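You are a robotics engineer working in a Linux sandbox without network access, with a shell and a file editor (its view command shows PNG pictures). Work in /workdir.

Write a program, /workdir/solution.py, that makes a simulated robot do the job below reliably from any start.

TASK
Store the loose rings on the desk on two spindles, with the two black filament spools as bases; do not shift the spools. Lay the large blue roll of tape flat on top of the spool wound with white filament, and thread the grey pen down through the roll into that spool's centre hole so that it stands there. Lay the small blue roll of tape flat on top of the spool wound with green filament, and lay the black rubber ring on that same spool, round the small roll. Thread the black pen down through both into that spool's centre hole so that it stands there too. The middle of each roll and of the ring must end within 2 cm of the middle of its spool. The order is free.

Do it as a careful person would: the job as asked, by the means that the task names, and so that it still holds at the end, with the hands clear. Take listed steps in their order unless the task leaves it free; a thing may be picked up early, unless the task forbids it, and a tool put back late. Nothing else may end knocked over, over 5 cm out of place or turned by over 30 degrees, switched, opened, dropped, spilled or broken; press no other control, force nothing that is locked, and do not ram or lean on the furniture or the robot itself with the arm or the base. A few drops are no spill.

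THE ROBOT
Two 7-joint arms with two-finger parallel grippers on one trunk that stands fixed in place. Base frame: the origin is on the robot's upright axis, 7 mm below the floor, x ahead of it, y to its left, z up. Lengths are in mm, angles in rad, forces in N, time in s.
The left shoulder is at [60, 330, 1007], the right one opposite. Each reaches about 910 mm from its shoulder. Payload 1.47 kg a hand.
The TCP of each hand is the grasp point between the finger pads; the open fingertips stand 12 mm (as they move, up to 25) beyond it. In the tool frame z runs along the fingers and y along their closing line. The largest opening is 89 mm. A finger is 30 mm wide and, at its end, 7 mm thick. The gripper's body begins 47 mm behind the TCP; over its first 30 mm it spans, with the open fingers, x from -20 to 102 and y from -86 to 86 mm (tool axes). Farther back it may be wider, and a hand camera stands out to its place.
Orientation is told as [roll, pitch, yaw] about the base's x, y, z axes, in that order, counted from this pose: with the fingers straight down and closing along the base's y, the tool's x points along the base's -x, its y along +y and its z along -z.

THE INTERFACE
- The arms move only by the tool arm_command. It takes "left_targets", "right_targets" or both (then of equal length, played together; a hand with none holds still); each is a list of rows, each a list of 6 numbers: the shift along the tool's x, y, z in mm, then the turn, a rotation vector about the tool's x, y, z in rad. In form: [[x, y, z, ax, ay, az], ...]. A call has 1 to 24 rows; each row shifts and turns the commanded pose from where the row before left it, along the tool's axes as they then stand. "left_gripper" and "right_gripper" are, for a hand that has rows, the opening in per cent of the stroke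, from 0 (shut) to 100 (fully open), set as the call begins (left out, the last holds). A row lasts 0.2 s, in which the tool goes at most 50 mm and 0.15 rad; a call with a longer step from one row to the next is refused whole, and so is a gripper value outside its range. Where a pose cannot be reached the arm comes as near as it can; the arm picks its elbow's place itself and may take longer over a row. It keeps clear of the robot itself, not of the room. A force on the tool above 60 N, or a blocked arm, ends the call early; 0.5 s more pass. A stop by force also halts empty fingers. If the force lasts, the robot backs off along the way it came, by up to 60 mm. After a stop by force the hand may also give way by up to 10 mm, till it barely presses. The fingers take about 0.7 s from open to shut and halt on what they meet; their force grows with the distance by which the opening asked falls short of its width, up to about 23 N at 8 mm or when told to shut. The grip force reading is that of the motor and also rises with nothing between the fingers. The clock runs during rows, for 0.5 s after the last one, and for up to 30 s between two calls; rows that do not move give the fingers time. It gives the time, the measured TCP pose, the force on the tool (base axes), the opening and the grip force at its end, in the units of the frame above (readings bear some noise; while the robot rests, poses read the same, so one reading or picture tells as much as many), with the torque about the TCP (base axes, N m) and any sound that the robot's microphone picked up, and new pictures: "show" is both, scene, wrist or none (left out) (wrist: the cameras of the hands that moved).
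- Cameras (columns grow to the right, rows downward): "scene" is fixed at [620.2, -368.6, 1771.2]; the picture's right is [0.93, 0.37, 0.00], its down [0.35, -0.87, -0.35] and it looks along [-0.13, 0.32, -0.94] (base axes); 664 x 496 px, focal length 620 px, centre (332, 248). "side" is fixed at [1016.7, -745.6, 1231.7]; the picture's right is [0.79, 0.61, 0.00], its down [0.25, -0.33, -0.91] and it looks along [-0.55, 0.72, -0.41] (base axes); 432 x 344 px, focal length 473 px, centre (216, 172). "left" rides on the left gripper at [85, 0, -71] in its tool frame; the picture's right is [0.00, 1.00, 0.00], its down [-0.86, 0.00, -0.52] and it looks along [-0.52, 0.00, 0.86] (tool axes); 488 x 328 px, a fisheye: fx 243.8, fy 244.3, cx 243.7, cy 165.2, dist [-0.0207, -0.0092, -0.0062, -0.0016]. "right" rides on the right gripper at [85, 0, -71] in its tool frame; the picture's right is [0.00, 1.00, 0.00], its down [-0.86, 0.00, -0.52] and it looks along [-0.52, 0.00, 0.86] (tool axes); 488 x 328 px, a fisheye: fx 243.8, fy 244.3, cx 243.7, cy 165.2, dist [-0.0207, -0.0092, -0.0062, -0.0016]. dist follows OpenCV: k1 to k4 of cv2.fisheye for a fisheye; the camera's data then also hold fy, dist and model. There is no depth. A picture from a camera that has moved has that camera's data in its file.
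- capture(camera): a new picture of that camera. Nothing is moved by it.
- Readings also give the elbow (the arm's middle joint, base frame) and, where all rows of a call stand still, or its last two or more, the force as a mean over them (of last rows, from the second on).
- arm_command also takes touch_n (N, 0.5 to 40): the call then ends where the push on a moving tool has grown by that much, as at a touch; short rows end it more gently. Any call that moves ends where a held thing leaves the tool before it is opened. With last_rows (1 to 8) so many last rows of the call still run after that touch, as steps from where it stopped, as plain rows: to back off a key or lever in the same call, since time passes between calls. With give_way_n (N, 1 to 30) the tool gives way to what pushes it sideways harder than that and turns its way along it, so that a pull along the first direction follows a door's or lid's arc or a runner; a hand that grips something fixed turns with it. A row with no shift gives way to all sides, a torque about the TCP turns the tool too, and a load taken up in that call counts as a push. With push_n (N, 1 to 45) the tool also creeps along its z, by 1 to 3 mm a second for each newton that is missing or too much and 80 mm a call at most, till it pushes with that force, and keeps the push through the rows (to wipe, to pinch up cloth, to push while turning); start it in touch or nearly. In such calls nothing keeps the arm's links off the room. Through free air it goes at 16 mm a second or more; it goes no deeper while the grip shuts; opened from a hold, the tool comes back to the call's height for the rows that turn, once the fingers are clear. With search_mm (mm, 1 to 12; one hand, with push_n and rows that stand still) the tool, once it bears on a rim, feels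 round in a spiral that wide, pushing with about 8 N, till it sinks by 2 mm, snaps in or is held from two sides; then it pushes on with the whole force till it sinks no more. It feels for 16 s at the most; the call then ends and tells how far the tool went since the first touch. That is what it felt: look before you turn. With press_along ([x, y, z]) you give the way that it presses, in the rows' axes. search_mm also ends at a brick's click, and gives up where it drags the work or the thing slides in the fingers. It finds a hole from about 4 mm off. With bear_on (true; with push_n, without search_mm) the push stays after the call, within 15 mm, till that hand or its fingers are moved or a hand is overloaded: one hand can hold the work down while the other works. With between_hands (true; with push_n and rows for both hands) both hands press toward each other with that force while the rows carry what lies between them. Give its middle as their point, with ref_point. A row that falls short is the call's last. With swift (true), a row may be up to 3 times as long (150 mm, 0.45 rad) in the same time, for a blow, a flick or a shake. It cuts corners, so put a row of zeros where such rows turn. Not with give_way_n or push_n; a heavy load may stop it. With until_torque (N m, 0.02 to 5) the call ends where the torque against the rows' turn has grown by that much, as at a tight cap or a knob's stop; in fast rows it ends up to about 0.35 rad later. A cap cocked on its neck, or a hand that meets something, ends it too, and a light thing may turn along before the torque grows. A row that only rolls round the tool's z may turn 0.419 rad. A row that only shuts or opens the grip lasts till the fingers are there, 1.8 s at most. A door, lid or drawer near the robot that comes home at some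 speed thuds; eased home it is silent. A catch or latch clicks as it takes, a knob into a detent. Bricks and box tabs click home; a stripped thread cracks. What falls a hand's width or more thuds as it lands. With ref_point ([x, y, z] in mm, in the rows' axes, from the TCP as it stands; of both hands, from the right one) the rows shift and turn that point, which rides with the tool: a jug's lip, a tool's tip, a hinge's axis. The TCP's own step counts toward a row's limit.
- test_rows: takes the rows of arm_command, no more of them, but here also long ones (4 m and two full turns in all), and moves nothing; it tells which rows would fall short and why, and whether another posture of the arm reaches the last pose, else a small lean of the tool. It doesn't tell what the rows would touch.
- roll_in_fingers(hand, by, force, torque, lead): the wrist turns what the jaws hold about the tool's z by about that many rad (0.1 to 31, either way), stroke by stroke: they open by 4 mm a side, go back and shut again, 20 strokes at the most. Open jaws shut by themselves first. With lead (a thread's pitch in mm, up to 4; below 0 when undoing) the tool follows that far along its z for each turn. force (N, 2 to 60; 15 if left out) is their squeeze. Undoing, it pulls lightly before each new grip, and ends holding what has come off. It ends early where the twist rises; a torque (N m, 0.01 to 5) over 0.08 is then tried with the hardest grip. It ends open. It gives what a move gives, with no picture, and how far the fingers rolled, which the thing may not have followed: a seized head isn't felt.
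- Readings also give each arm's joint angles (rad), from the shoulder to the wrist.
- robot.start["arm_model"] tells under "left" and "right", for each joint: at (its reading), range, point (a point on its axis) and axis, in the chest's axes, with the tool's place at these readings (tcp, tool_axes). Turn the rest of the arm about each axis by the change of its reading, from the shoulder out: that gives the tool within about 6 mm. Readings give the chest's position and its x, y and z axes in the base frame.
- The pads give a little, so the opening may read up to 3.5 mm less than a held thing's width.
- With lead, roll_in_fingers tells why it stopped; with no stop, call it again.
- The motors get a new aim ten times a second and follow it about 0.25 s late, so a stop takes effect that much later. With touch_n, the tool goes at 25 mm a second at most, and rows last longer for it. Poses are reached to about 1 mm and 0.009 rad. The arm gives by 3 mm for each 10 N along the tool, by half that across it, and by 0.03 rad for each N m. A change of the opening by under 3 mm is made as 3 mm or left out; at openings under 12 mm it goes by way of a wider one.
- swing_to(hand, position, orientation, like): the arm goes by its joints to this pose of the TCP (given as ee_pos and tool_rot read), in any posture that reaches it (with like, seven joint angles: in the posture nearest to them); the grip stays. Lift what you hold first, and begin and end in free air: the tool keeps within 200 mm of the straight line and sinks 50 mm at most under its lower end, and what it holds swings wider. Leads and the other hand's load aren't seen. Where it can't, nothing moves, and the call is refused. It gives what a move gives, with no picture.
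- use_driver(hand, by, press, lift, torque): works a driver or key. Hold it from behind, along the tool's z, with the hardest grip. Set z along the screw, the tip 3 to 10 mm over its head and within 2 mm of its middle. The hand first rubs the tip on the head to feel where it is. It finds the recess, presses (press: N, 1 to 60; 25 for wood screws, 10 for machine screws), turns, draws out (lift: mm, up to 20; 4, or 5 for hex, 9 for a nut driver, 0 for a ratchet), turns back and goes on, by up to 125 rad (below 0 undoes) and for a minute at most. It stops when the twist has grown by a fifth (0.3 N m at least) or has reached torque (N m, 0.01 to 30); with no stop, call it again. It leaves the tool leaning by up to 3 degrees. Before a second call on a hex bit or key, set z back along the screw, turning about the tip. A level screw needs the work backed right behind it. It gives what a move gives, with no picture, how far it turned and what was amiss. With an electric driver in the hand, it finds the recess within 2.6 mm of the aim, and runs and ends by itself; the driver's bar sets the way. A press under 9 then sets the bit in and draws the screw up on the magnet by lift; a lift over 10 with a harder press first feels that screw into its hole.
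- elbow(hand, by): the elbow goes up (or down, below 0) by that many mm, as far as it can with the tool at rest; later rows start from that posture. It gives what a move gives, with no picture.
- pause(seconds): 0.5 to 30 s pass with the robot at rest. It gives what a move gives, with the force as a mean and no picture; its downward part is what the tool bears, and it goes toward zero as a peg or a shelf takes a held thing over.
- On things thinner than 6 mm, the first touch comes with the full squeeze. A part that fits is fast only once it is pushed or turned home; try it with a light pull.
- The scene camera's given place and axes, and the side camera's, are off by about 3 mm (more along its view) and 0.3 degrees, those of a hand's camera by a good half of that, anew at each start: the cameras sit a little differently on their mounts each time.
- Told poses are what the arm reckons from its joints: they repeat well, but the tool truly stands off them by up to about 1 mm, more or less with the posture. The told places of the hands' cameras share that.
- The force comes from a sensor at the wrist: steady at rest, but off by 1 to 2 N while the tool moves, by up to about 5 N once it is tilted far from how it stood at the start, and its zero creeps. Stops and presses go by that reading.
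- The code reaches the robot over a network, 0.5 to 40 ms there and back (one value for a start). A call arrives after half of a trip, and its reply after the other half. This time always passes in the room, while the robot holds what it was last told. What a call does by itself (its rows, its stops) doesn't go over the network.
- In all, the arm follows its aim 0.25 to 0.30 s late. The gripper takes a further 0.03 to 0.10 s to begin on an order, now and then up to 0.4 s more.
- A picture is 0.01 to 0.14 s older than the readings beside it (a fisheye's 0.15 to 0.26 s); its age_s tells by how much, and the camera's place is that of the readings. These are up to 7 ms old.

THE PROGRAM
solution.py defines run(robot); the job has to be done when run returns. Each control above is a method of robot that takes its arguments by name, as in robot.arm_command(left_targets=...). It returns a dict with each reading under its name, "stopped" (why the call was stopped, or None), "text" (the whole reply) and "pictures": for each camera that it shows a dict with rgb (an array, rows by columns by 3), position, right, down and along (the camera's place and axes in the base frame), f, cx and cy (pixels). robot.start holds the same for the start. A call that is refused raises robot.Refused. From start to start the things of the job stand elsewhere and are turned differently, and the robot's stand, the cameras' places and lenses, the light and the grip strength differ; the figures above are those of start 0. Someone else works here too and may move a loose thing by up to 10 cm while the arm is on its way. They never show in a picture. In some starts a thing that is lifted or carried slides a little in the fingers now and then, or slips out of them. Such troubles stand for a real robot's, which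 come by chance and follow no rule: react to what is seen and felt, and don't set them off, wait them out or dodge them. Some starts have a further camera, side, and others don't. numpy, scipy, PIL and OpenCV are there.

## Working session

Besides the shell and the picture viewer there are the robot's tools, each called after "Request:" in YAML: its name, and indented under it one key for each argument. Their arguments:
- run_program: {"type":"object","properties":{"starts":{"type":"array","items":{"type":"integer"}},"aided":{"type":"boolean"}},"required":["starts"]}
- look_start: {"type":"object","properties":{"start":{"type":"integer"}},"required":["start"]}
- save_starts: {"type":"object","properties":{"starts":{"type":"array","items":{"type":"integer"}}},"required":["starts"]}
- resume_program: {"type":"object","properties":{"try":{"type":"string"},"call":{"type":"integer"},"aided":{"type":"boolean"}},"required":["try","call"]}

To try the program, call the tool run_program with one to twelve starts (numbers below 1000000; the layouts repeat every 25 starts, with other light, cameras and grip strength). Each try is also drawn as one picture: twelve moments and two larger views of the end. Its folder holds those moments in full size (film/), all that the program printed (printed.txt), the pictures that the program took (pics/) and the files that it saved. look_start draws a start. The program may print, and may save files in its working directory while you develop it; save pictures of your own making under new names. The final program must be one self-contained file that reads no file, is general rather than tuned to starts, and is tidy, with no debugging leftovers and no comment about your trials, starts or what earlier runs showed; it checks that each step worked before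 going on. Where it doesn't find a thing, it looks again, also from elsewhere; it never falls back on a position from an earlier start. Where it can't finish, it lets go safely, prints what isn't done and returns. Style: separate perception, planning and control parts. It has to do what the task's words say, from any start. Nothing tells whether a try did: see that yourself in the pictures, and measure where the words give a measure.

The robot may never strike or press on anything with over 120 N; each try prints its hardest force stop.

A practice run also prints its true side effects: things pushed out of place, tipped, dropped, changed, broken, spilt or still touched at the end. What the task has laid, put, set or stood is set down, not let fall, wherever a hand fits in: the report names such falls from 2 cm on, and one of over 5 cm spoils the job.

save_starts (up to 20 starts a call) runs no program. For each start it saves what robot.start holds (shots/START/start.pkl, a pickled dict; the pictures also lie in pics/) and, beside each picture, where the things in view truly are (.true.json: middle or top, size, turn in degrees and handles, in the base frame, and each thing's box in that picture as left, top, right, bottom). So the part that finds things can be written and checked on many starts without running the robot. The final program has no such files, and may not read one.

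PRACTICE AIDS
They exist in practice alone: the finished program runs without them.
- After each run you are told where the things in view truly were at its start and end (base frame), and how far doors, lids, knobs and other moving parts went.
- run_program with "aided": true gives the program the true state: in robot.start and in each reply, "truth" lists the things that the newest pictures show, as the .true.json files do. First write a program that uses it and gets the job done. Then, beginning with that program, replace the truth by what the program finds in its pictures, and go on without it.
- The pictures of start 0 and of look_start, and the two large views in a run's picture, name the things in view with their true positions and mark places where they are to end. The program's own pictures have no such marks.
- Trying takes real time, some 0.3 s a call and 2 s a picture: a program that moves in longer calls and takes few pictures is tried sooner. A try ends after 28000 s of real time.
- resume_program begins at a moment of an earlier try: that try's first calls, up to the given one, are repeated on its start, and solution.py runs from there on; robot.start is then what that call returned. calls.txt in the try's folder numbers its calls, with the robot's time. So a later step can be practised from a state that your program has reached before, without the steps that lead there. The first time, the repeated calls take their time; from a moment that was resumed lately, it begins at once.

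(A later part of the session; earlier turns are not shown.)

```bash
cd /workdir && sed -n 301,600p src/1_perception.py
```

```text
        self.blue = ramp(-warmth, 0.6, 0.85)
        self.red = ramp(np.maximum(warmth, warmth / 2 - green), 0.2, 0.4)
        darkness = np.maximum(ndimage.grey_closing(light, 13), 0.0) - light
        self.drab = np.maximum(ramp(-warmth, 0.15, 0.33), ramp(darkness, 0.5, 0.9)) * ramp(warmth, -1.15, -0.9)
        self.unlike_wood = -warmth - 0.35 * light

    def _colour_map(self, name):
        return self.blue if name in ROLLS else self.red if name == TOY else self.drab

    def evidence(self, things, hiding, motions, coarse):
        """For each motion of the things, the support for the edges that show and the match of their faces' colours."""
        view, hiding = self.view, [*things, *hiding]
        points, directions = map(np.concatenate, zip(*(outline(thing, view.eye) for thing in things)))
        support = view.edge_support(apply(motions, points), view.normals(points, directions), coarse)
        colours = []
        for thing in things:
            spots = face(thing, view.eye)
            matches = sample(self._colour_map(thing.name), view.project(apply(motions, spots)))
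            colours.append(matches[:, view.shows(spots, hiding)])
        return support[:, view.shows(points, hiding)], np.hstack(colours)

    def guesses(self, name):
        return self._pen_guesses(name) if name in PENS else self._round_guesses(name)

    def search(self, name, known):
        """Sightings of what may be a thing that lies on the desk, clear of the known ones."""
        sightings = [refit([self], [guess], 7.0 if name in SPOOLS else 4.0, known)
                     for guess in self.guesses(name) if not guess.takes_place_of(known)]
        return [sighting for sighting in sightings if not sighting.thing.takes_place_of(known)]

    def toy(self):
        return next(iter(self._round_guesses(TOY)), None)

    def _plan_view(self, image, height):
        """The points of a level map, the image there, and where that is known."""
        points = map_points(self.desk, height)
        return points, sample(image, self.view.project(points)), self.view.shows(points)

    def _round_guesses(self, name, count=4):
        """Places where a round thing may lie flat on the desk."""
        shape = SHAPES[name]
        widest = shape.length / 2 if name in (RING, TOY) else shape.length
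        points, colour, known = self._plan_view(self._colour_map(name), widest)
        steps = np.arange(-40, 41) * MAP_CELL
        radius = np.hypot(*np.meshgrid(steps, steps))
        bore = 0.0 if name in SPOOLS else shape.inner
        body = (radius >= bore) & (radius <= shape.outer)
        margin = ~body & (radius >= bore - 10.0) & (radius <= shape.outer + 10.0)
        template = body / body.sum() - 0.8 * margin / margin.sum()
        scores = cv2.filter2D(np.where(known, colour, 0.3).astype(np.float32), -1, template)
        return [Thing(name, points[cell] + UP * (shape.length / 2 - widest), UP)
                for cell in peaks(self.desk, scores, points, count)]

    def _pen_guesses(self, name, count=8):
        """Places where a pen may lie on the desk: stripes that stand out from both their sides."""
        points, image, known = self._plan_view(self.unlike_wood, PEN_SHAPE.outer)
        drab = sample(self.drab, self.view.project(points))
        known = ndimage.binary_erosion(known, iterations=4)
        known &= self.desk.from_base(points)[..., 1] > 6.0
        doubt = np.where(known & (self.desk.inset(points) > 8.0), 0.0, 0.25).astype(np.float32)
        cells = np.moveaxis(np.indices(image.shape)[::-1], 0, -1)
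        offsets = np.moveaxis(np.indices((73, 73)) - 36, 0, -1) * MAP_CELL
        headings, scores = np.radians(np.arange(0, 180, 3)), []
        for heading in headings:
            along, side = np.array([[np.cos(heading), np.sin(heading)], [-np.sin(heading), np.cos(heading)]])
            flanks = [sample(image, cells + sign * side[::-1] * 9.0 / MAP_CELL) for sign in (-1, 1)]
            contrast = np.maximum(image - np.maximum(*flanks), (np.minimum(*flanks) - image) * drab)
            line = ramp(-np.abs(offsets @ side), -2.5, 0.0) * (np.abs(offsets @ along) < PEN_SHAPE.length / 2)
            scores.append(cv2.filter2D(np.maximum(ramp(contrast, 0.04, 0.28) * known, doubt), -1, line / line.sum()))
        best = headings[np.argmax(scores, 0)]
        return [Thing(name, points[cell], np.array([np.cos(best[cell]), np.sin(best[cell]), 0.0]) @ self.desk.axes)
                for cell in peaks(self.desk, np.max(scores, 0) - 0.1, points, count)]

    def _pen_marks(self, spots, axes):
        """How much pen shows per mm at spots on these axes.

        A piece counts where it has an edge on both sides; blue or wood in its place counts against it.
        """
        view = self.view
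        flanks, normals = np.cross(axes, unit(view.eye - spots)), view.normals(spots, axes)
        side = PEN_SHAPE.outer * unit(flanks)
        edges = np.minimum(view.edge_support(spots - side, normals), view.edge_support(spots + side, normals))
        pixels = view.project(spots)
        marks = (ramp(edges, 0.15, 0.35) - 2.0 * (1.0 - sample(self.drab, pixels))) * sample(view.usable, pixels)
        return marks * np.linalg.norm(flanks, axis=-1)

    def standing_pen_scores(self, feet):
        """For each point of a map, how much speaks for a pen that stands on its end there."""
        return np.mean([self._pen_marks(feet + UP * height, UP) for height in np.linspace(10.0, 130.0, 9)], 0)

    def head_length(self, pen):
        """The length of a pen's upper half that clearly shows."""
        return PEN_SHAPE.length / 2 * float(self._pen_marks(np.linspace(pen.centre, pen.top, 25)[:-1], pen.axis).mean())

    def spindle_length(self, spool):
        """The length of pen that clearly stands out of a spool's hole, however it leans."""
        side = unit(np.cross(UP, self.view.eye - spool.top))
        trials = np.array(list(product(np.linspace(-12, 12, 25), np.linspace(-0.5, 0.5, 71), (-0.3, 0.0, 0.3))))
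        shift, sideways, forward = trials.T[..., None, None]
        axes = unit(UP + sideways * side + forward * np.cross(side, UP))
        spots = spool.top + shift * side + np.arange(15.0, 90.0, 3.0)[:, None] * axes
        return 3.0 * float(self._pen_marks(spots, axes).sum(1).max())

    def lightness(self, pen):
        """How light a pen is against the desk beside it, at the points along it that show."""
        spots = face(pen, self.view.eye)
        side = 11.0 * unit(np.cross(pen.axis, self.view.eye - pen.centre))
        beside = np.maximum(self.view.tones_at(spots + side), self.view.tones_at(spots - side))
        return (self.view.tones_at(spots) - beside)[self.view.shows(spots), 0]

    def greenness(self, spool):
        """How much greener than its flange a spool's winding is, on the side that faces the camera."""
        outward = spokes(UP, 120)
        outward = outward[outward @ unit((self.view.eye - spool.centre) * LEVEL) > 0.75]
        spots = np.concatenate([spool.foot + 54.0 * outward + UP * height for height in range(6, 26, 2)])
        flange = self.view.tones_at(face(spool, self.view.eye))
        return float(np.percentile(self.view.tones_at(spots)[:, 2], 70) - np.median(flange[:, 2]))


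def shade(pen, sights):
    """How light a pen is against the desk."""
    values = np.concatenate([sight.lightness(pen) for sight in sights])
    return np.percentile(values, 40) if len(values) else 0.0


class Tracker:
    """Keeps the world up to date with what the pictures show."""

    def __init__(self, world):
        self.world = world
        self.pen_shades = {}
        self.knows_spools = False

    def _accept(self, sighting, enough=FAIR):
        """Notes a sighting if it is good enough; less is asked of a thing that has no bare desk round it."""
        if sighting.quality < (enough if self.world.desk.bears(sighting.thing) else FAINT):
            return False
        self.world.note(sighting.thing)
        return True

    def confirm(self, sight, name, leeway=8.0):
        """Measures a thing where it is thought to be. Tells whether it is there."""
        world, thing = self.world, self.world.things[name]
        is_spindle = name in PENS and world.is_stored(name)
        is_measurable, enough = thing.is_leaning_pen or not is_spindle, LIKELY if name in PENS else FAINT
        if is_measurable and self._accept(refit([sight], [thing], leeway, world.others(name)), enough):
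            return True
        return is_spindle and sight.spindle_length(world.things[BASE_OF[name]]) > SPINDLE_IN_SIGHT

    def _spindle_sightings(self, sights, name):
        """Sightings of a pen in its spool's hole that show enough of its length."""
        hole, hiding = make_pose(np.eye(3), self.world.things[BASE_OF[name]].centre), self.world.others(name)
        sightings = [fit(sights, [guess], (2.5, 2.5, 1.0), 0.06 * guess.is_leaning_pen * LEVEL, hole, hiding)
                     for guess in self.world.spindle_poses(name)]
        return [sighting for sighting in sightings
                if np.mean([sight.head_length(sighting.thing) for sight in sights]) > SPINDLE_IN_SIGHT]

    def measure_lean(self, sights, name):
        """Notes how a stored pen stands, from sights from several sides. Tells whether they clearly show it."""
        best = max(self._spindle_sightings(sights, name), default=None,
                   key=lambda sighting: sighting.quality - 0.1 * (sighting.thing.tilt > 0.0))
        return best is not None and self._accept(best)

    def confirm_stack(self, sight, spool, held=()):
        """Measures a spool with the rings on it. As these hide it, a small shift counts only if it is bare."""
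        stack = [thing for thing in self.world.stack(spool) if thing.name not in PENS]
        sighting = refit([sight], stack, 4.0, [*self.world.others(*(thing.name for thing in stack)), *held])
        shift = level_distance(sighting.thing.centre, stack[0].centre)
        if sighting.quality > FAIR and (len(stack) == 1 or shift > 7.0):
            for thing in stack:
                self.world.note(thing.moved(sighting.motion))
        return sighting

    def confirm_neighbours(self, sight, name):
        """Measures the loose things that lie near a thing."""
        centre = self.world.things[name].centre
        for thing in self.world.others(name, TOY, *SPOOLS):
            if thing.distance(centre) < 130.0 and not self.world.is_stored(thing.name):
                self.confirm(sight, thing.name, 5.0)

    def locate(self, sight, name):
        """Finds a thing where it was, or elsewhere on the desk. Tells whether it did."""
        known, last = self.world.others(name), self.world.things.get(name)
        sightings = [refit([sight], [last], 6.0, known)] if last else []
        if not last or (self.world.desk.bears(last) and sightings[0].quality < SURE):
            sightings += sight.search(name, known)
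        return self._take_best(sightings, sight)

    def pinpoint(self, sights, name, place):
        """Finds a thing however it lies or stands, in sights of a place from several sides. Tells whether it did."""
        world, known = self.world, self.world.others(name)
        guesses = [(guess, sight) for sight in sights for guess in sight.guesses(name)[:4]]
        sightings = [refit(sights, [guess], 6.0, known, rise=4.0) for guess, _ in guesses]
        if name == RING:
            guesses += [(world.goal(name), sight) for sight in sights]
        if name not in SPOOLS:
            sightings += [fit_perched(guess, sight, sights, known) for guess, sight in guesses]
        if name in PENS:
            sightings += self._standing_sightings(sights, name) + self._spindle_sightings(sights, name)
        likely = [sighting for sighting in sightings if sighting.in_view > 1.9 and sighting.quality > LIKELY
                  and level_distance(sighting.thing.centre, place) < 240.0
                  and world.could_have_fallen_so(sighting.thing)]
        return self._take_best(likely, *sights)

    def _standing_sightings(self, sights, name):
        """Sightings of what may be a pen that has landed on its end."""
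        desk = self.world.desk
        feet = self.world.surface(map_points(desk, 0.0))
        scores = sum(sight.standing_pen_scores(feet) for sight in sights)
        guesses = [Thing(name, feet[cell] + UP * PEN_SHAPE.length / 2, UP) for cell in peaks(desk, scores, feet, 4)]
        return [refit(sights, [guess], 1.5, self.world.others(name)) for guess in guesses]

    def _take_best(self, sightings, *sights):
        """Notes the best of the sightings if it is good enough. Tells whether it was."""
        desk = self.world.desk
        best = max((sighting for sighting in sightings if not self._is_missing_twin(sighting.thing, sights)),
                   key=lambda sighting: sighting.quality, default=None)
        if best is None or not self._accept(best):
            return False
        if desk.bears(best.thing):
            self.world.note(best.thing.laid_on(desk.below(best.thing.centre)))
            if best.thing.name in PENS:
                self._tell_pens_apart(best.thing, sights)
        return True

    def _is_missing_twin(self, thing, sights):
        """Whether what lies on the desk has the shade of the other pen, while that one's place is not known."""
        if thing.name not in PENS or any(other.name in PENS for other in self.world.others(thing.name)):
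            return False
        return self.world.desk.bears(thing) and (shade(thing, sights) < BLACK_SHADE) != (thing.name == BLACK_PEN)

    def _tell_pens_apart(self, pen, sights):
        """Notes how light a pen is and, while both lie on the desk, makes the darker one the black pen."""
        shades, world = self.pen_shades, self.world
        shades[pen.name] = shade(pen, sights)
        lying = [thing for thing in world.others() if thing.name in shades and world.desk.bears(thing)]
        if len(lying) == 2 and shades[BLACK_PEN] > shades[GREY_PEN]:
            shades[BLACK_PEN], shades[GREY_PEN] = shades[GREY_PEN], shades[BLACK_PEN]
            for thing, twin in zip(lying, lying[::-1]):
                world.note(replace(thing, name=twin.name))

    def identify_spools(self, sights):
        """Takes the desk's height and the filaments' colours from a slanting sight of each spool."""
        rough = [self.world.things[name] for name in SPOOLS]
        sightings = [fit([sight], [spool], (6.0, 6.0, 6.0), hiding=self.world.others(spool.name))
                     for sight, spool in zip(sights, rough)]
        if min(sighting.quality for sighting in sightings) < FAIR:
            raise Setback("the spools are not where they seemed to be")
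        spools = [sighting.thing for sighting in sightings]
        shades = [sight.greenness(spool) for sight, spool in zip(sights, spools)]
        if np.ptp(shades) < 0.12:
            raise Setback("the spools look alike from here")
        self.world.set_desk_height(np.mean([spool.foot[2] for spool in spools]))
        for name, index in zip((WHITE_SPOOL, GREEN_SPOOL), np.argsort(shades)):
            self.world.note(self.world.things[name].laid_on(self.world.desk.below(spools[index].centre)))
        self.knows_spools = True

    def _stands_out(self, point, view):
        """Whether a point is in view with none of the things close behind it."""
        ray = point + np.arange(0.0, 200.0, 10.0)[:, None] * unit(point - view.eye)
        return view.shows(ray)[0] and all(thing.distance(ray).min() > 15.0 for thing in self.world.others())

    def seat(self, sight, held, tool_pose):
        """How a held thing sits in the fingers now, in the tool frame; the same one unless it clearly moved."""
        if held.name in PENS and not self._stands_out(held.moved(tool_pose).foot, sight.view):
            return held
        shift, twist, clearly = (((0.0, 1.5, 0.0), (0.0, 0.1, 0.0), 3.3) if held.name in PENS
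                                 else ((2.0, 1.5, 2.0), (0.03, 0.05, 0.03), 4.5))
        sighting = fit([sight], [held.moved(tool_pose)], shift, twist, tool_pose, self.world.others(held.name),
                       RING_SQUASH * (held.name == RING))
        seen = sighting.thing.moved(np.linalg.inv(tool_pose))
        swing = angle_between(seen.axis, held.axis)
        if sighting.quality < FAINT or swing > 0.3:
            raise Slip(f"the {held.name} is askew in the fingers")
        return seen if max(np.linalg.norm(seen.foot - held.foot), swing * held.shape.outer) > clearly else held
```

```bash
cd /workdir && cat src/3_control.py src/4_job.py
```

```text
# ======================================================================================
# Control
# ======================================================================================

ROWS_PER_CALL = 24
STILL_ROW = [0.0] * 6


class Arm:
    """Moves one arm and keeps its latest readings and its commanded pose."""

    def __init__(self, robot, hand):
        self.robot, self.hand, self.camera = robot, hand, HandCamera()
        self.kinematics = Kinematics(robot.start["arm_model"][hand], np.array(robot.start["chest position"]))
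        self._read(robot.start)
        self.aim = self.pose
        self.held = None
        self.trail = []

    def _read(self, reply):
        rotation = Rotation.from_euler("xyz", reply[f"{self.hand}_tool_rot"]).as_matrix() @ FINGERS_DOWN
        self.pose = make_pose(rotation, reply[f"{self.hand}_ee_pos"])
        self.posture = np.array(reply[f"{self.hand}_joint angles"])
        self.opening = reply[f"{self.hand}_width"]
        self.is_gripping = reply[f"{self.hand}_finger_force"] > 1.5
        return reply["stopped"]

    def _command(self, rows, **options):
        try:
            return self._read(self.robot.arm_command(**{f"{self.hand}_targets": rows}, **options))
        except self.robot.Refused as refusal:
            raise Setback(f"the {self.hand} arm refused a move: {refusal}") from refusal

    def _play(self, poses, **options):
        """Sends the tool through poses, a row each. Tells why it stopped early, if it did."""
        for first in range(0, len(poses), ROWS_PER_CALL):
            part = [self.aim, *poses[first:first + ROWS_PER_CALL]]
            stopped = self._command([np.concatenate(pose_step(a, b)).tolist() for a, b in zip(part, part[1:])],
                                    **options)
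            self.aim = part[-1]
            if stopped:
                passed = np.concatenate([part[:1], *(straight_line(a, b, 0.2, 0.002) for a, b in zip(part, part[1:]))])
                nearest = passed[np.linalg.norm(passed[:, :3, 3] - self.pose[:3, 3], axis=1).argmin()]
                self.aim = self.pose if "measured one" in stopped else nearest
                return stopped
            shift, spin = pose_step(self.pose, self.aim)
            if np.linalg.norm(shift) > 6.0 or np.linalg.norm(spin) > 0.05:
                self.aim = self.pose
                return "it fell short"
        return None

    def _check_hold(self, stopped):
        if self.held and (not self.is_gripping or "left the tool" in (stopped or "")):
            raise Slip(f"the {self.held.name} slipped")

    def glide(self, *waypoints, stride=28.0, twist=0.13):
        """Moves through free air: the TCP, or the foot of what is held, goes on straight lines."""
        pivot = self.held.foot if self.held else TCP
        stops = [self.aim, *waypoints]
        stopped = self._play(np.concatenate([straight_line(a, b, stride, twist, pivot, eased=True)
                                             for a, b in zip(stops, waypoints)]))
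        self._check_hold(stopped)
        if stopped:
            raise Setback(f"the {self.hand} arm did not get through: {stopped}")

    def carry(self, way):
        """Glides through poses and remembers them as the way back."""
        for pose in way:
            self.glide(pose)
            self.trail.append(pose)

    def feel(self, goal, stride, force):
        """Moves towards a pose until it meets something. Tells whether it did."""
        stopped = self._play(straight_line(self.aim, goal, stride, 0.03), touch_n=force)
        self._check_hold(stopped)
        return stopped is not None

    def rest(self, seconds):
        self._check_hold(self._read(self.robot.pause(seconds=seconds)))

    def picture(self):
        """The hand camera's view once the arm has come to rest."""
        self.rest(0.5)
        return self.camera.view(self.robot.capture(camera=self.hand)["pictures"][self.hand], self.pose, self.opening)

    def swing(self, posture, splits=2):
        """Moves by the joints; a swing that is refused as too wide is made in halves."""
        pose = self.kinematics.pose(posture)
        orientation = Rotation.from_matrix(pose[:3, :3] @ FINGERS_DOWN).as_euler("xyz")
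        try:
            stopped = self._read(self.robot.swing_to(hand=self.hand, position=pose[:3, 3].tolist(),
                                                     orientation=orientation.tolist(), like=posture.tolist()))
        except self.robot.Refused as refusal:
            if not splits:
                raise Setback(f"the {self.hand} arm cannot swing there: {refusal}") from refusal
            self.swing((self.posture + posture) / 2, splits - 1)
            self.swing(posture, splits - 1)
            return
        self.aim = self.pose if stopped else pose
        if stopped:
            raise Setback(f"the {self.hand} arm did not get through: {stopped}")

    def set_opening(self, opening):
        """Opens or shuts the fingers and waits until they rest."""
        for _ in range(3):
            before = self.opening
            self._command([STILL_ROW] * 2, **{f"{self.hand}_gripper": min(100.0, 100 * opening / FULL_OPENING)})
            if abs(self.opening - opening) < 1.5 or abs(self.opening - before) < 0.5:
                return


# ======================================================================================
# The job
# ======================================================================================

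ROUNDS = 30
TRIES_PER_THING = 9
APPROACHES_PER_TRY = 6
LARGEST_LEAN = np.radians(30.0)
SLANTS = (0.2, 0.4, 0.6, 0.75, 0.9, 1.05)


class Job:
    """Stores one thing after the other; after any setback it lets go and looks at everything anew."""

    def __init__(self, robot):
        self.robot = robot
        self.arms = {hand: Arm(robot, hand) for hand in HANDS}
        scene = View(robot.start["pictures"]["scene"])
        self.world = World(find_desk(scene, USUAL_DESK_HEIGHT))
        self.tracker, self.planner = Tracker(self.world), Planner(self.world, self.arms, scene.eye)
        self.parked, self.lost_at = set(), {}
        self.tries = dict.fromkeys(BASE_OF, 0)
        self.round = 0

    def run(self):
        for self.round in range(ROUNDS):
            try:
                self.let_go()
                self.survey()
                if not self.next_thing():
                    break
                while name := self.next_thing():
                    self.tries[name] += 1
                    self.store(name)
            except Setback as setback:
                print(f"Setback: {setback}.")
        with suppress(Setback):
            self.let_go()
            self.park(*HANDS)
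        for name in self.undone():
            trouble = f"is not on the {BASE_OF[name]}" if name in self.world.things else "was not found"
            print(f"Not done: the {name} {trouble}.")

    def undone(self):
        return [name for name in BASE_OF if not self.world.is_stored(name)]

    def next_thing(self):
        """The next thing to store, else a pen to straighten, else None."""
        due = [name for name in self.undone() if name in self.world.things and self.tries[name] < TRIES_PER_THING]
        due += [thing.name for thing in self.world.others()
                if thing.is_upright_pen and thing.tilt > LARGEST_LEAN and self.tries[thing.name] < TRIES_PER_THING / 2]
        return due[0] if due else None

    # ---------------------------------------------------------------- getting about

    def travel(self, hand, posture):
        arm = self.arms[hand]
        if np.abs(posture - arm.posture).max() > 0.01:
            for stop in self.planner.route(hand, posture, arm.opening):
                arm.swing(stop)

    def park(self, *hands):
        for hand in hands:
            if hand not in self.parked:
                self.travel(hand, self.planner.parking(hand))
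                self.parked.add(hand)

    def reach_out(self, hand, posture):
        """Brings one arm into a posture, with the other one out of the way."""
        self.park(other_hand(hand))
        self.parked.discard(hand)
        self.travel(hand, posture)
        return self.arms[hand]

    # ---------------------------------------------------------------- looking

    def look(self, arm):
        return Sight(arm.picture(), self.world.desk)

    def look_at(self, point, slant, distance, variant=0):
        """A hand camera's sight of a point, at about this slant; other variants look from other sides."""
        hands_out = [hand for hand in HANDS if hand not in self.parked]
        for angle, hands in product(sorted(SLANTS, key=lambda angle: abs(angle - slant)), (hands_out, HANDS)):
            options = self.planner.viewpoints(point, hands, angle, distance)
            if variant < len(options):
                return self.look(self.reach_out(*options[variant]))
        raise Setback("no hand camera can be brought there")

    def survey(self):
        """Finds out where everything is."""
        self.park(*HANDS)
        view = View(self.robot.capture(camera="scene")["pictures"]["scene"])
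        if self.tracker.knows_spools:
            self.survey_again(Sight(view, self.world.desk))
        else:
            self.world.desk, self.world.things = find_desk(view, USUAL_DESK_HEIGHT), {}
            self.survey_afresh(Sight(view, self.world.desk))

    def survey_afresh(self, scene):
        if toy := scene.toy():
            self.world.note(toy)
        unseen = [name for name in (*SPOOLS, *BASE_OF) if not self.tracker.locate(scene, name)]
        if not all(self.look_for(name) for name in unseen if name in SPOOLS):
            raise Setback("the spools were not both found")
        self.tracker.identify_spools([self.look_at(self.world.things[name].top, 0.8, 260.0, self.round % 4)
                                      for name in SPOOLS])
        for name in BASE_OF:
            if name in unseen:
                self.look_for(name)

    def survey_again(self, scene):
        """What has been handled may lie anyhow, so the scene picture does not suffice for it."""
        seen = [name for spool in SPOOLS for name in self.inspect(spool)]
        in_scene = {name: self.tracker.locate(scene, name) for name in (*SPOOLS, *BASE_OF) if name not in seen}
        for name, found in in_scene.items():
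            if self.tries.get(name) or not found:
                found |= self.look_for(name)
            if not found and name in SPOOLS:
                raise Setback(f"the {name} was not found")
            if not found:
                self.world.forget(name)

    def inspect(self, spool):
        """Looks closely at a spool and what should be on it. Returns the names of those that are there."""
        stack = [thing.name for thing in self.world.stack(spool)]
        spindles = [name for name in stack if name in PENS and self.world.is_stored(name)]
        seen, sights = set(), []
        while len(sights) < 3 and (spindles or len(seen) < len(stack)):
            sight = self.look_at(self.world.things[spool].top, 0.6, 310.0, len(sights))
            sights.append(sight)
            if self.tracker.confirm_stack(sight, spool).quality > LIKELY:
                seen.add(spool)
            seen.update([name for name in stack[1:] if name not in seen and self.tracker.confirm(sight, name)])
        seen.update(name for name in spindles if self.tracker.measure_lean(sights, name))
        for name in set(stack[1:]) - seen:
            self.lose(self.world.things[name])
        return seen

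    def lose(self, thing):
        self.lost_at[thing.name] = thing.foot
        self.world.forget(thing.name)

    def look_for(self, name):
        """Looks from three sides at the likely places of a thing, then all over. Tells whether it was found."""
        desk = self.world.desk
        places = [thing.centre for thing in self.world.others() if thing.name == name]
        places += [self.lost_at[name]] if name in self.lost_at else []
        for place in (*places, *desk.quarters()):
            with suppress(Setback):
                sights = [self.look_at(desk.below(place) + UP * 30.0, slant, 310.0, self.round % 3 + side)
                          for side, slant in enumerate((0.4, 0.6, 0.4))]
                if self.tracker.pinpoint(sights, name, place):
                    return True
        return False

    # ---------------------------------------------------------------- handling

    def store(self, name):
        """Takes a thing to its spool, or makes a move that prepares for it."""
        for approach in range(APPROACHES_PER_TRY):
            grasp, goal = self.planner.next_move(name)
            try:
                if self.pick_up(grasp, goal):
                    self.carry(self.arms[grasp.hand], goal)
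                    self.put_down(self.arms[grasp.hand], goal)
                    return
            except Setback as setback:
                if not isinstance(setback, Slip) or self.tries[name] > 2:
                    self.planner.failed.append(grasp)
                raise
            if approach > 2:
                self.planner.failed.append(grasp)
        raise Setback(f"the {name} could not be gripped")

    def pick_up(self, grasp, goal):
        """Comes down on a thing, looking at it at every stop, and grips it. Tells whether it is held."""
        name = grasp.thing.name
        arm = self.reach_out(grasp.hand, grasp.posture)
        arm.set_opening(grasp.opening)
        sight = self.look(arm)
        if not self.tracker.locate(sight, name):
            raise Setback(f"the {name} is no longer where it was")
        self.tracker.confirm_neighbours(sight, name)
        grasp = self.planner.adjusted(grasp, goal)
        if not grasp:
            return False
        above, look = way_out(grasp.pose)
        arm.glide(above)
        if self.lies_ready(arm, grasp) and self.descend(arm, grasp) and self.lies_ready(arm, grasp):
            arm.set_opening(GRIPS[name].during)
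            if arm.is_gripping and abs(arm.opening - GRIPS[name].width) < 6.0:
                arm.held, arm.trail = grasp.held, [arm.aim]
                self.world.forget(name)
                return True
            arm.set_opening(grasp.opening)
        arm.glide(above, look)
        return False

    def lies_ready(self, arm, grasp):
        name = grasp.thing.name
        return (self.tracker.confirm(self.look(arm), name, 3.0)
                and level_distance(self.world.things[name].centre, grasp.thing.centre) < 7.0)

    def descend(self, arm, grasp):
        """Lowers the open fingers to a grasp, feeling for the desk where they come close to it."""
        desk = self.world.desk
        tip = lowest_fingertip(grasp.pose, grasp.opening)
        probing = tip[2] < desk.height + 4.0 and desk.inset(tip) > 8.0
        touched = (arm.feel(shifted(grasp.pose, UP * 5.0), 5.0, 4.0)
                   or arm.feel(shifted(grasp.pose, -UP * 9.0 * probing), 1.0, 2.0))
        rise = arm.pose[2, 3] - grasp.pose[2, 3] + (tip[2] - desk.height if probing else 1.5) if touched else 0.0
        if rise > 6.0:
            return False
        if probing:
            self.world.set_desk_height(desk.height + rise)
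        if touched or probing:
            arm.glide(shifted(grasp.pose, UP * rise))
        return True

    def carry(self, arm, goal):
        """Takes what an arm holds to just over its goal, once it is seen to sit well in the fingers."""
        way = self.plan_carry(arm, goal)
        first_legs = 2 if goal.is_upright_pen else 1
        arm.carry(way[:first_legs])
        arm.carry(self.plan_carry(arm, goal) if self.seat_has_changed(arm) else way[first_legs:])

    def plan_carry(self, arm, goal):
        way = self.planner.carry(arm.hand, arm.posture, arm.held, goal)
        if not way:
            raise Setback(f"there is no way to carry the {goal.name}")
        return way

    def seat_has_changed(self, arm):
        """Notes how a held thing sits. Sliding and swinging look alike in a pen, so it feels for the desk too."""
        sight, pose, aim = self.look(arm), arm.pose, arm.aim
        if self.tracker.seat(sight, arm.held, pose) is arm.held:
            return False
        height = arm.held.moved(pose).foot[2] - self.world.desk.height
        if arm.held.moved(pose).is_upright_pen and height < 25.0:
            if arm.feel(shifted(aim, -UP * (height + 4.0)), 1.0, 1.5):
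                slide = arm.held.moved(arm.pose).foot[2] - self.world.desk.height
                arm.held = replace(arm.held, centre=arm.held.centre - slide * arm.held.axis)
            arm.glide(aim)
        arm.held = self.tracker.seat(sight, arm.held, pose)
        return True

    def put_down(self, arm, goal):
        """Sets a held thing down at its goal and checks that it stays there."""
        name = goal.name
        if spool := self.world.base_under(goal):
            sight = self.look(arm)
            stack = self.tracker.confirm_stack(sight, spool, [arm.held.moved(arm.pose)])
            if stack.in_view > 0.5 and stack.quality < FAINT:
                raise Setback(f"the {spool} is no longer where it was")
            if name not in PENS:
                arm.held = self.tracker.seat(sight, arm.held, arm.pose)
            goal = self.world.goal(name)
        if not any(self.lower(arm, entry, final, goal) for entry, final in descents(arm.held, goal, arm.aim[:3, :3])):
            raise Setback(f"the {name} did not go down to its place")
        self.world.note(replace(goal, centre=arm.held.moved(arm.pose).centre * LEVEL + goal.centre * UP))
        self.release(arm)
        if not self.tracker.confirm(self.look(arm), name):
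            raise Setback(f"the {name} is not seen where it was set down")

    def lower(self, arm, entry, final, goal):
        """Lowers a held thing until it bears. Tells whether that was at its goal; if not, it is raised again."""
        hover = shifted(entry, UP * self.planner.hover_height(goal))
        arm.glide(hover)
        if not arm.feel(shifted(entry, UP * 5.0), 3.0, 3.0):
            if entry is not final:
                arm.glide(shifted(final, UP * 4.0), stride=3.0)
            arm.feel(shifted(final, -UP * 8.0), 1.0, 2.5)
        if arm.pose[2, 3] - final[2, 3] < (22.0 if goal.is_upright_pen else 9.0):
            return True
        arm.glide(hover)
        return False

    def release(self, arm):
        """Opens the fingers, at first only a little so that the thing can settle, and draws the hand back."""
        grip, arm.held = GRIPS[arm.held.name], None
        arm.set_opening(grip.width + 4.3)
        arm.rest(1.5)
        arm.set_opening(grip.after)
        way = way_out(arm.aim)
        while way and arm.kinematics.follow(arm.posture, way) is None:
            way = way[:-1]
        if way:
            arm.glide(*way)

    def let_go(self):
        """Frees the hands. What is still held goes back; what fell over its goal is looked for there first."""
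        for arm in self.arms.values():
            if arm.held and arm.is_gripping:
                with suppress(Setback):
                    arm.glide(*arm.trail[:0:-1], shifted(arm.trail[0], UP * 25.0))
                    arm.feel(arm.trail[0], 1.0, 5.0)
            if arm.held:
                thing, goal = arm.held.moved(arm.pose), self.world.goal(arm.held.name)
                if level_distance(thing.foot, goal.foot) < 10.0:
                    self.world.note(goal)
                else:
                    self.lose(thing)
                self.release(arm)


def run(robot):
    Job(robot).run()
```

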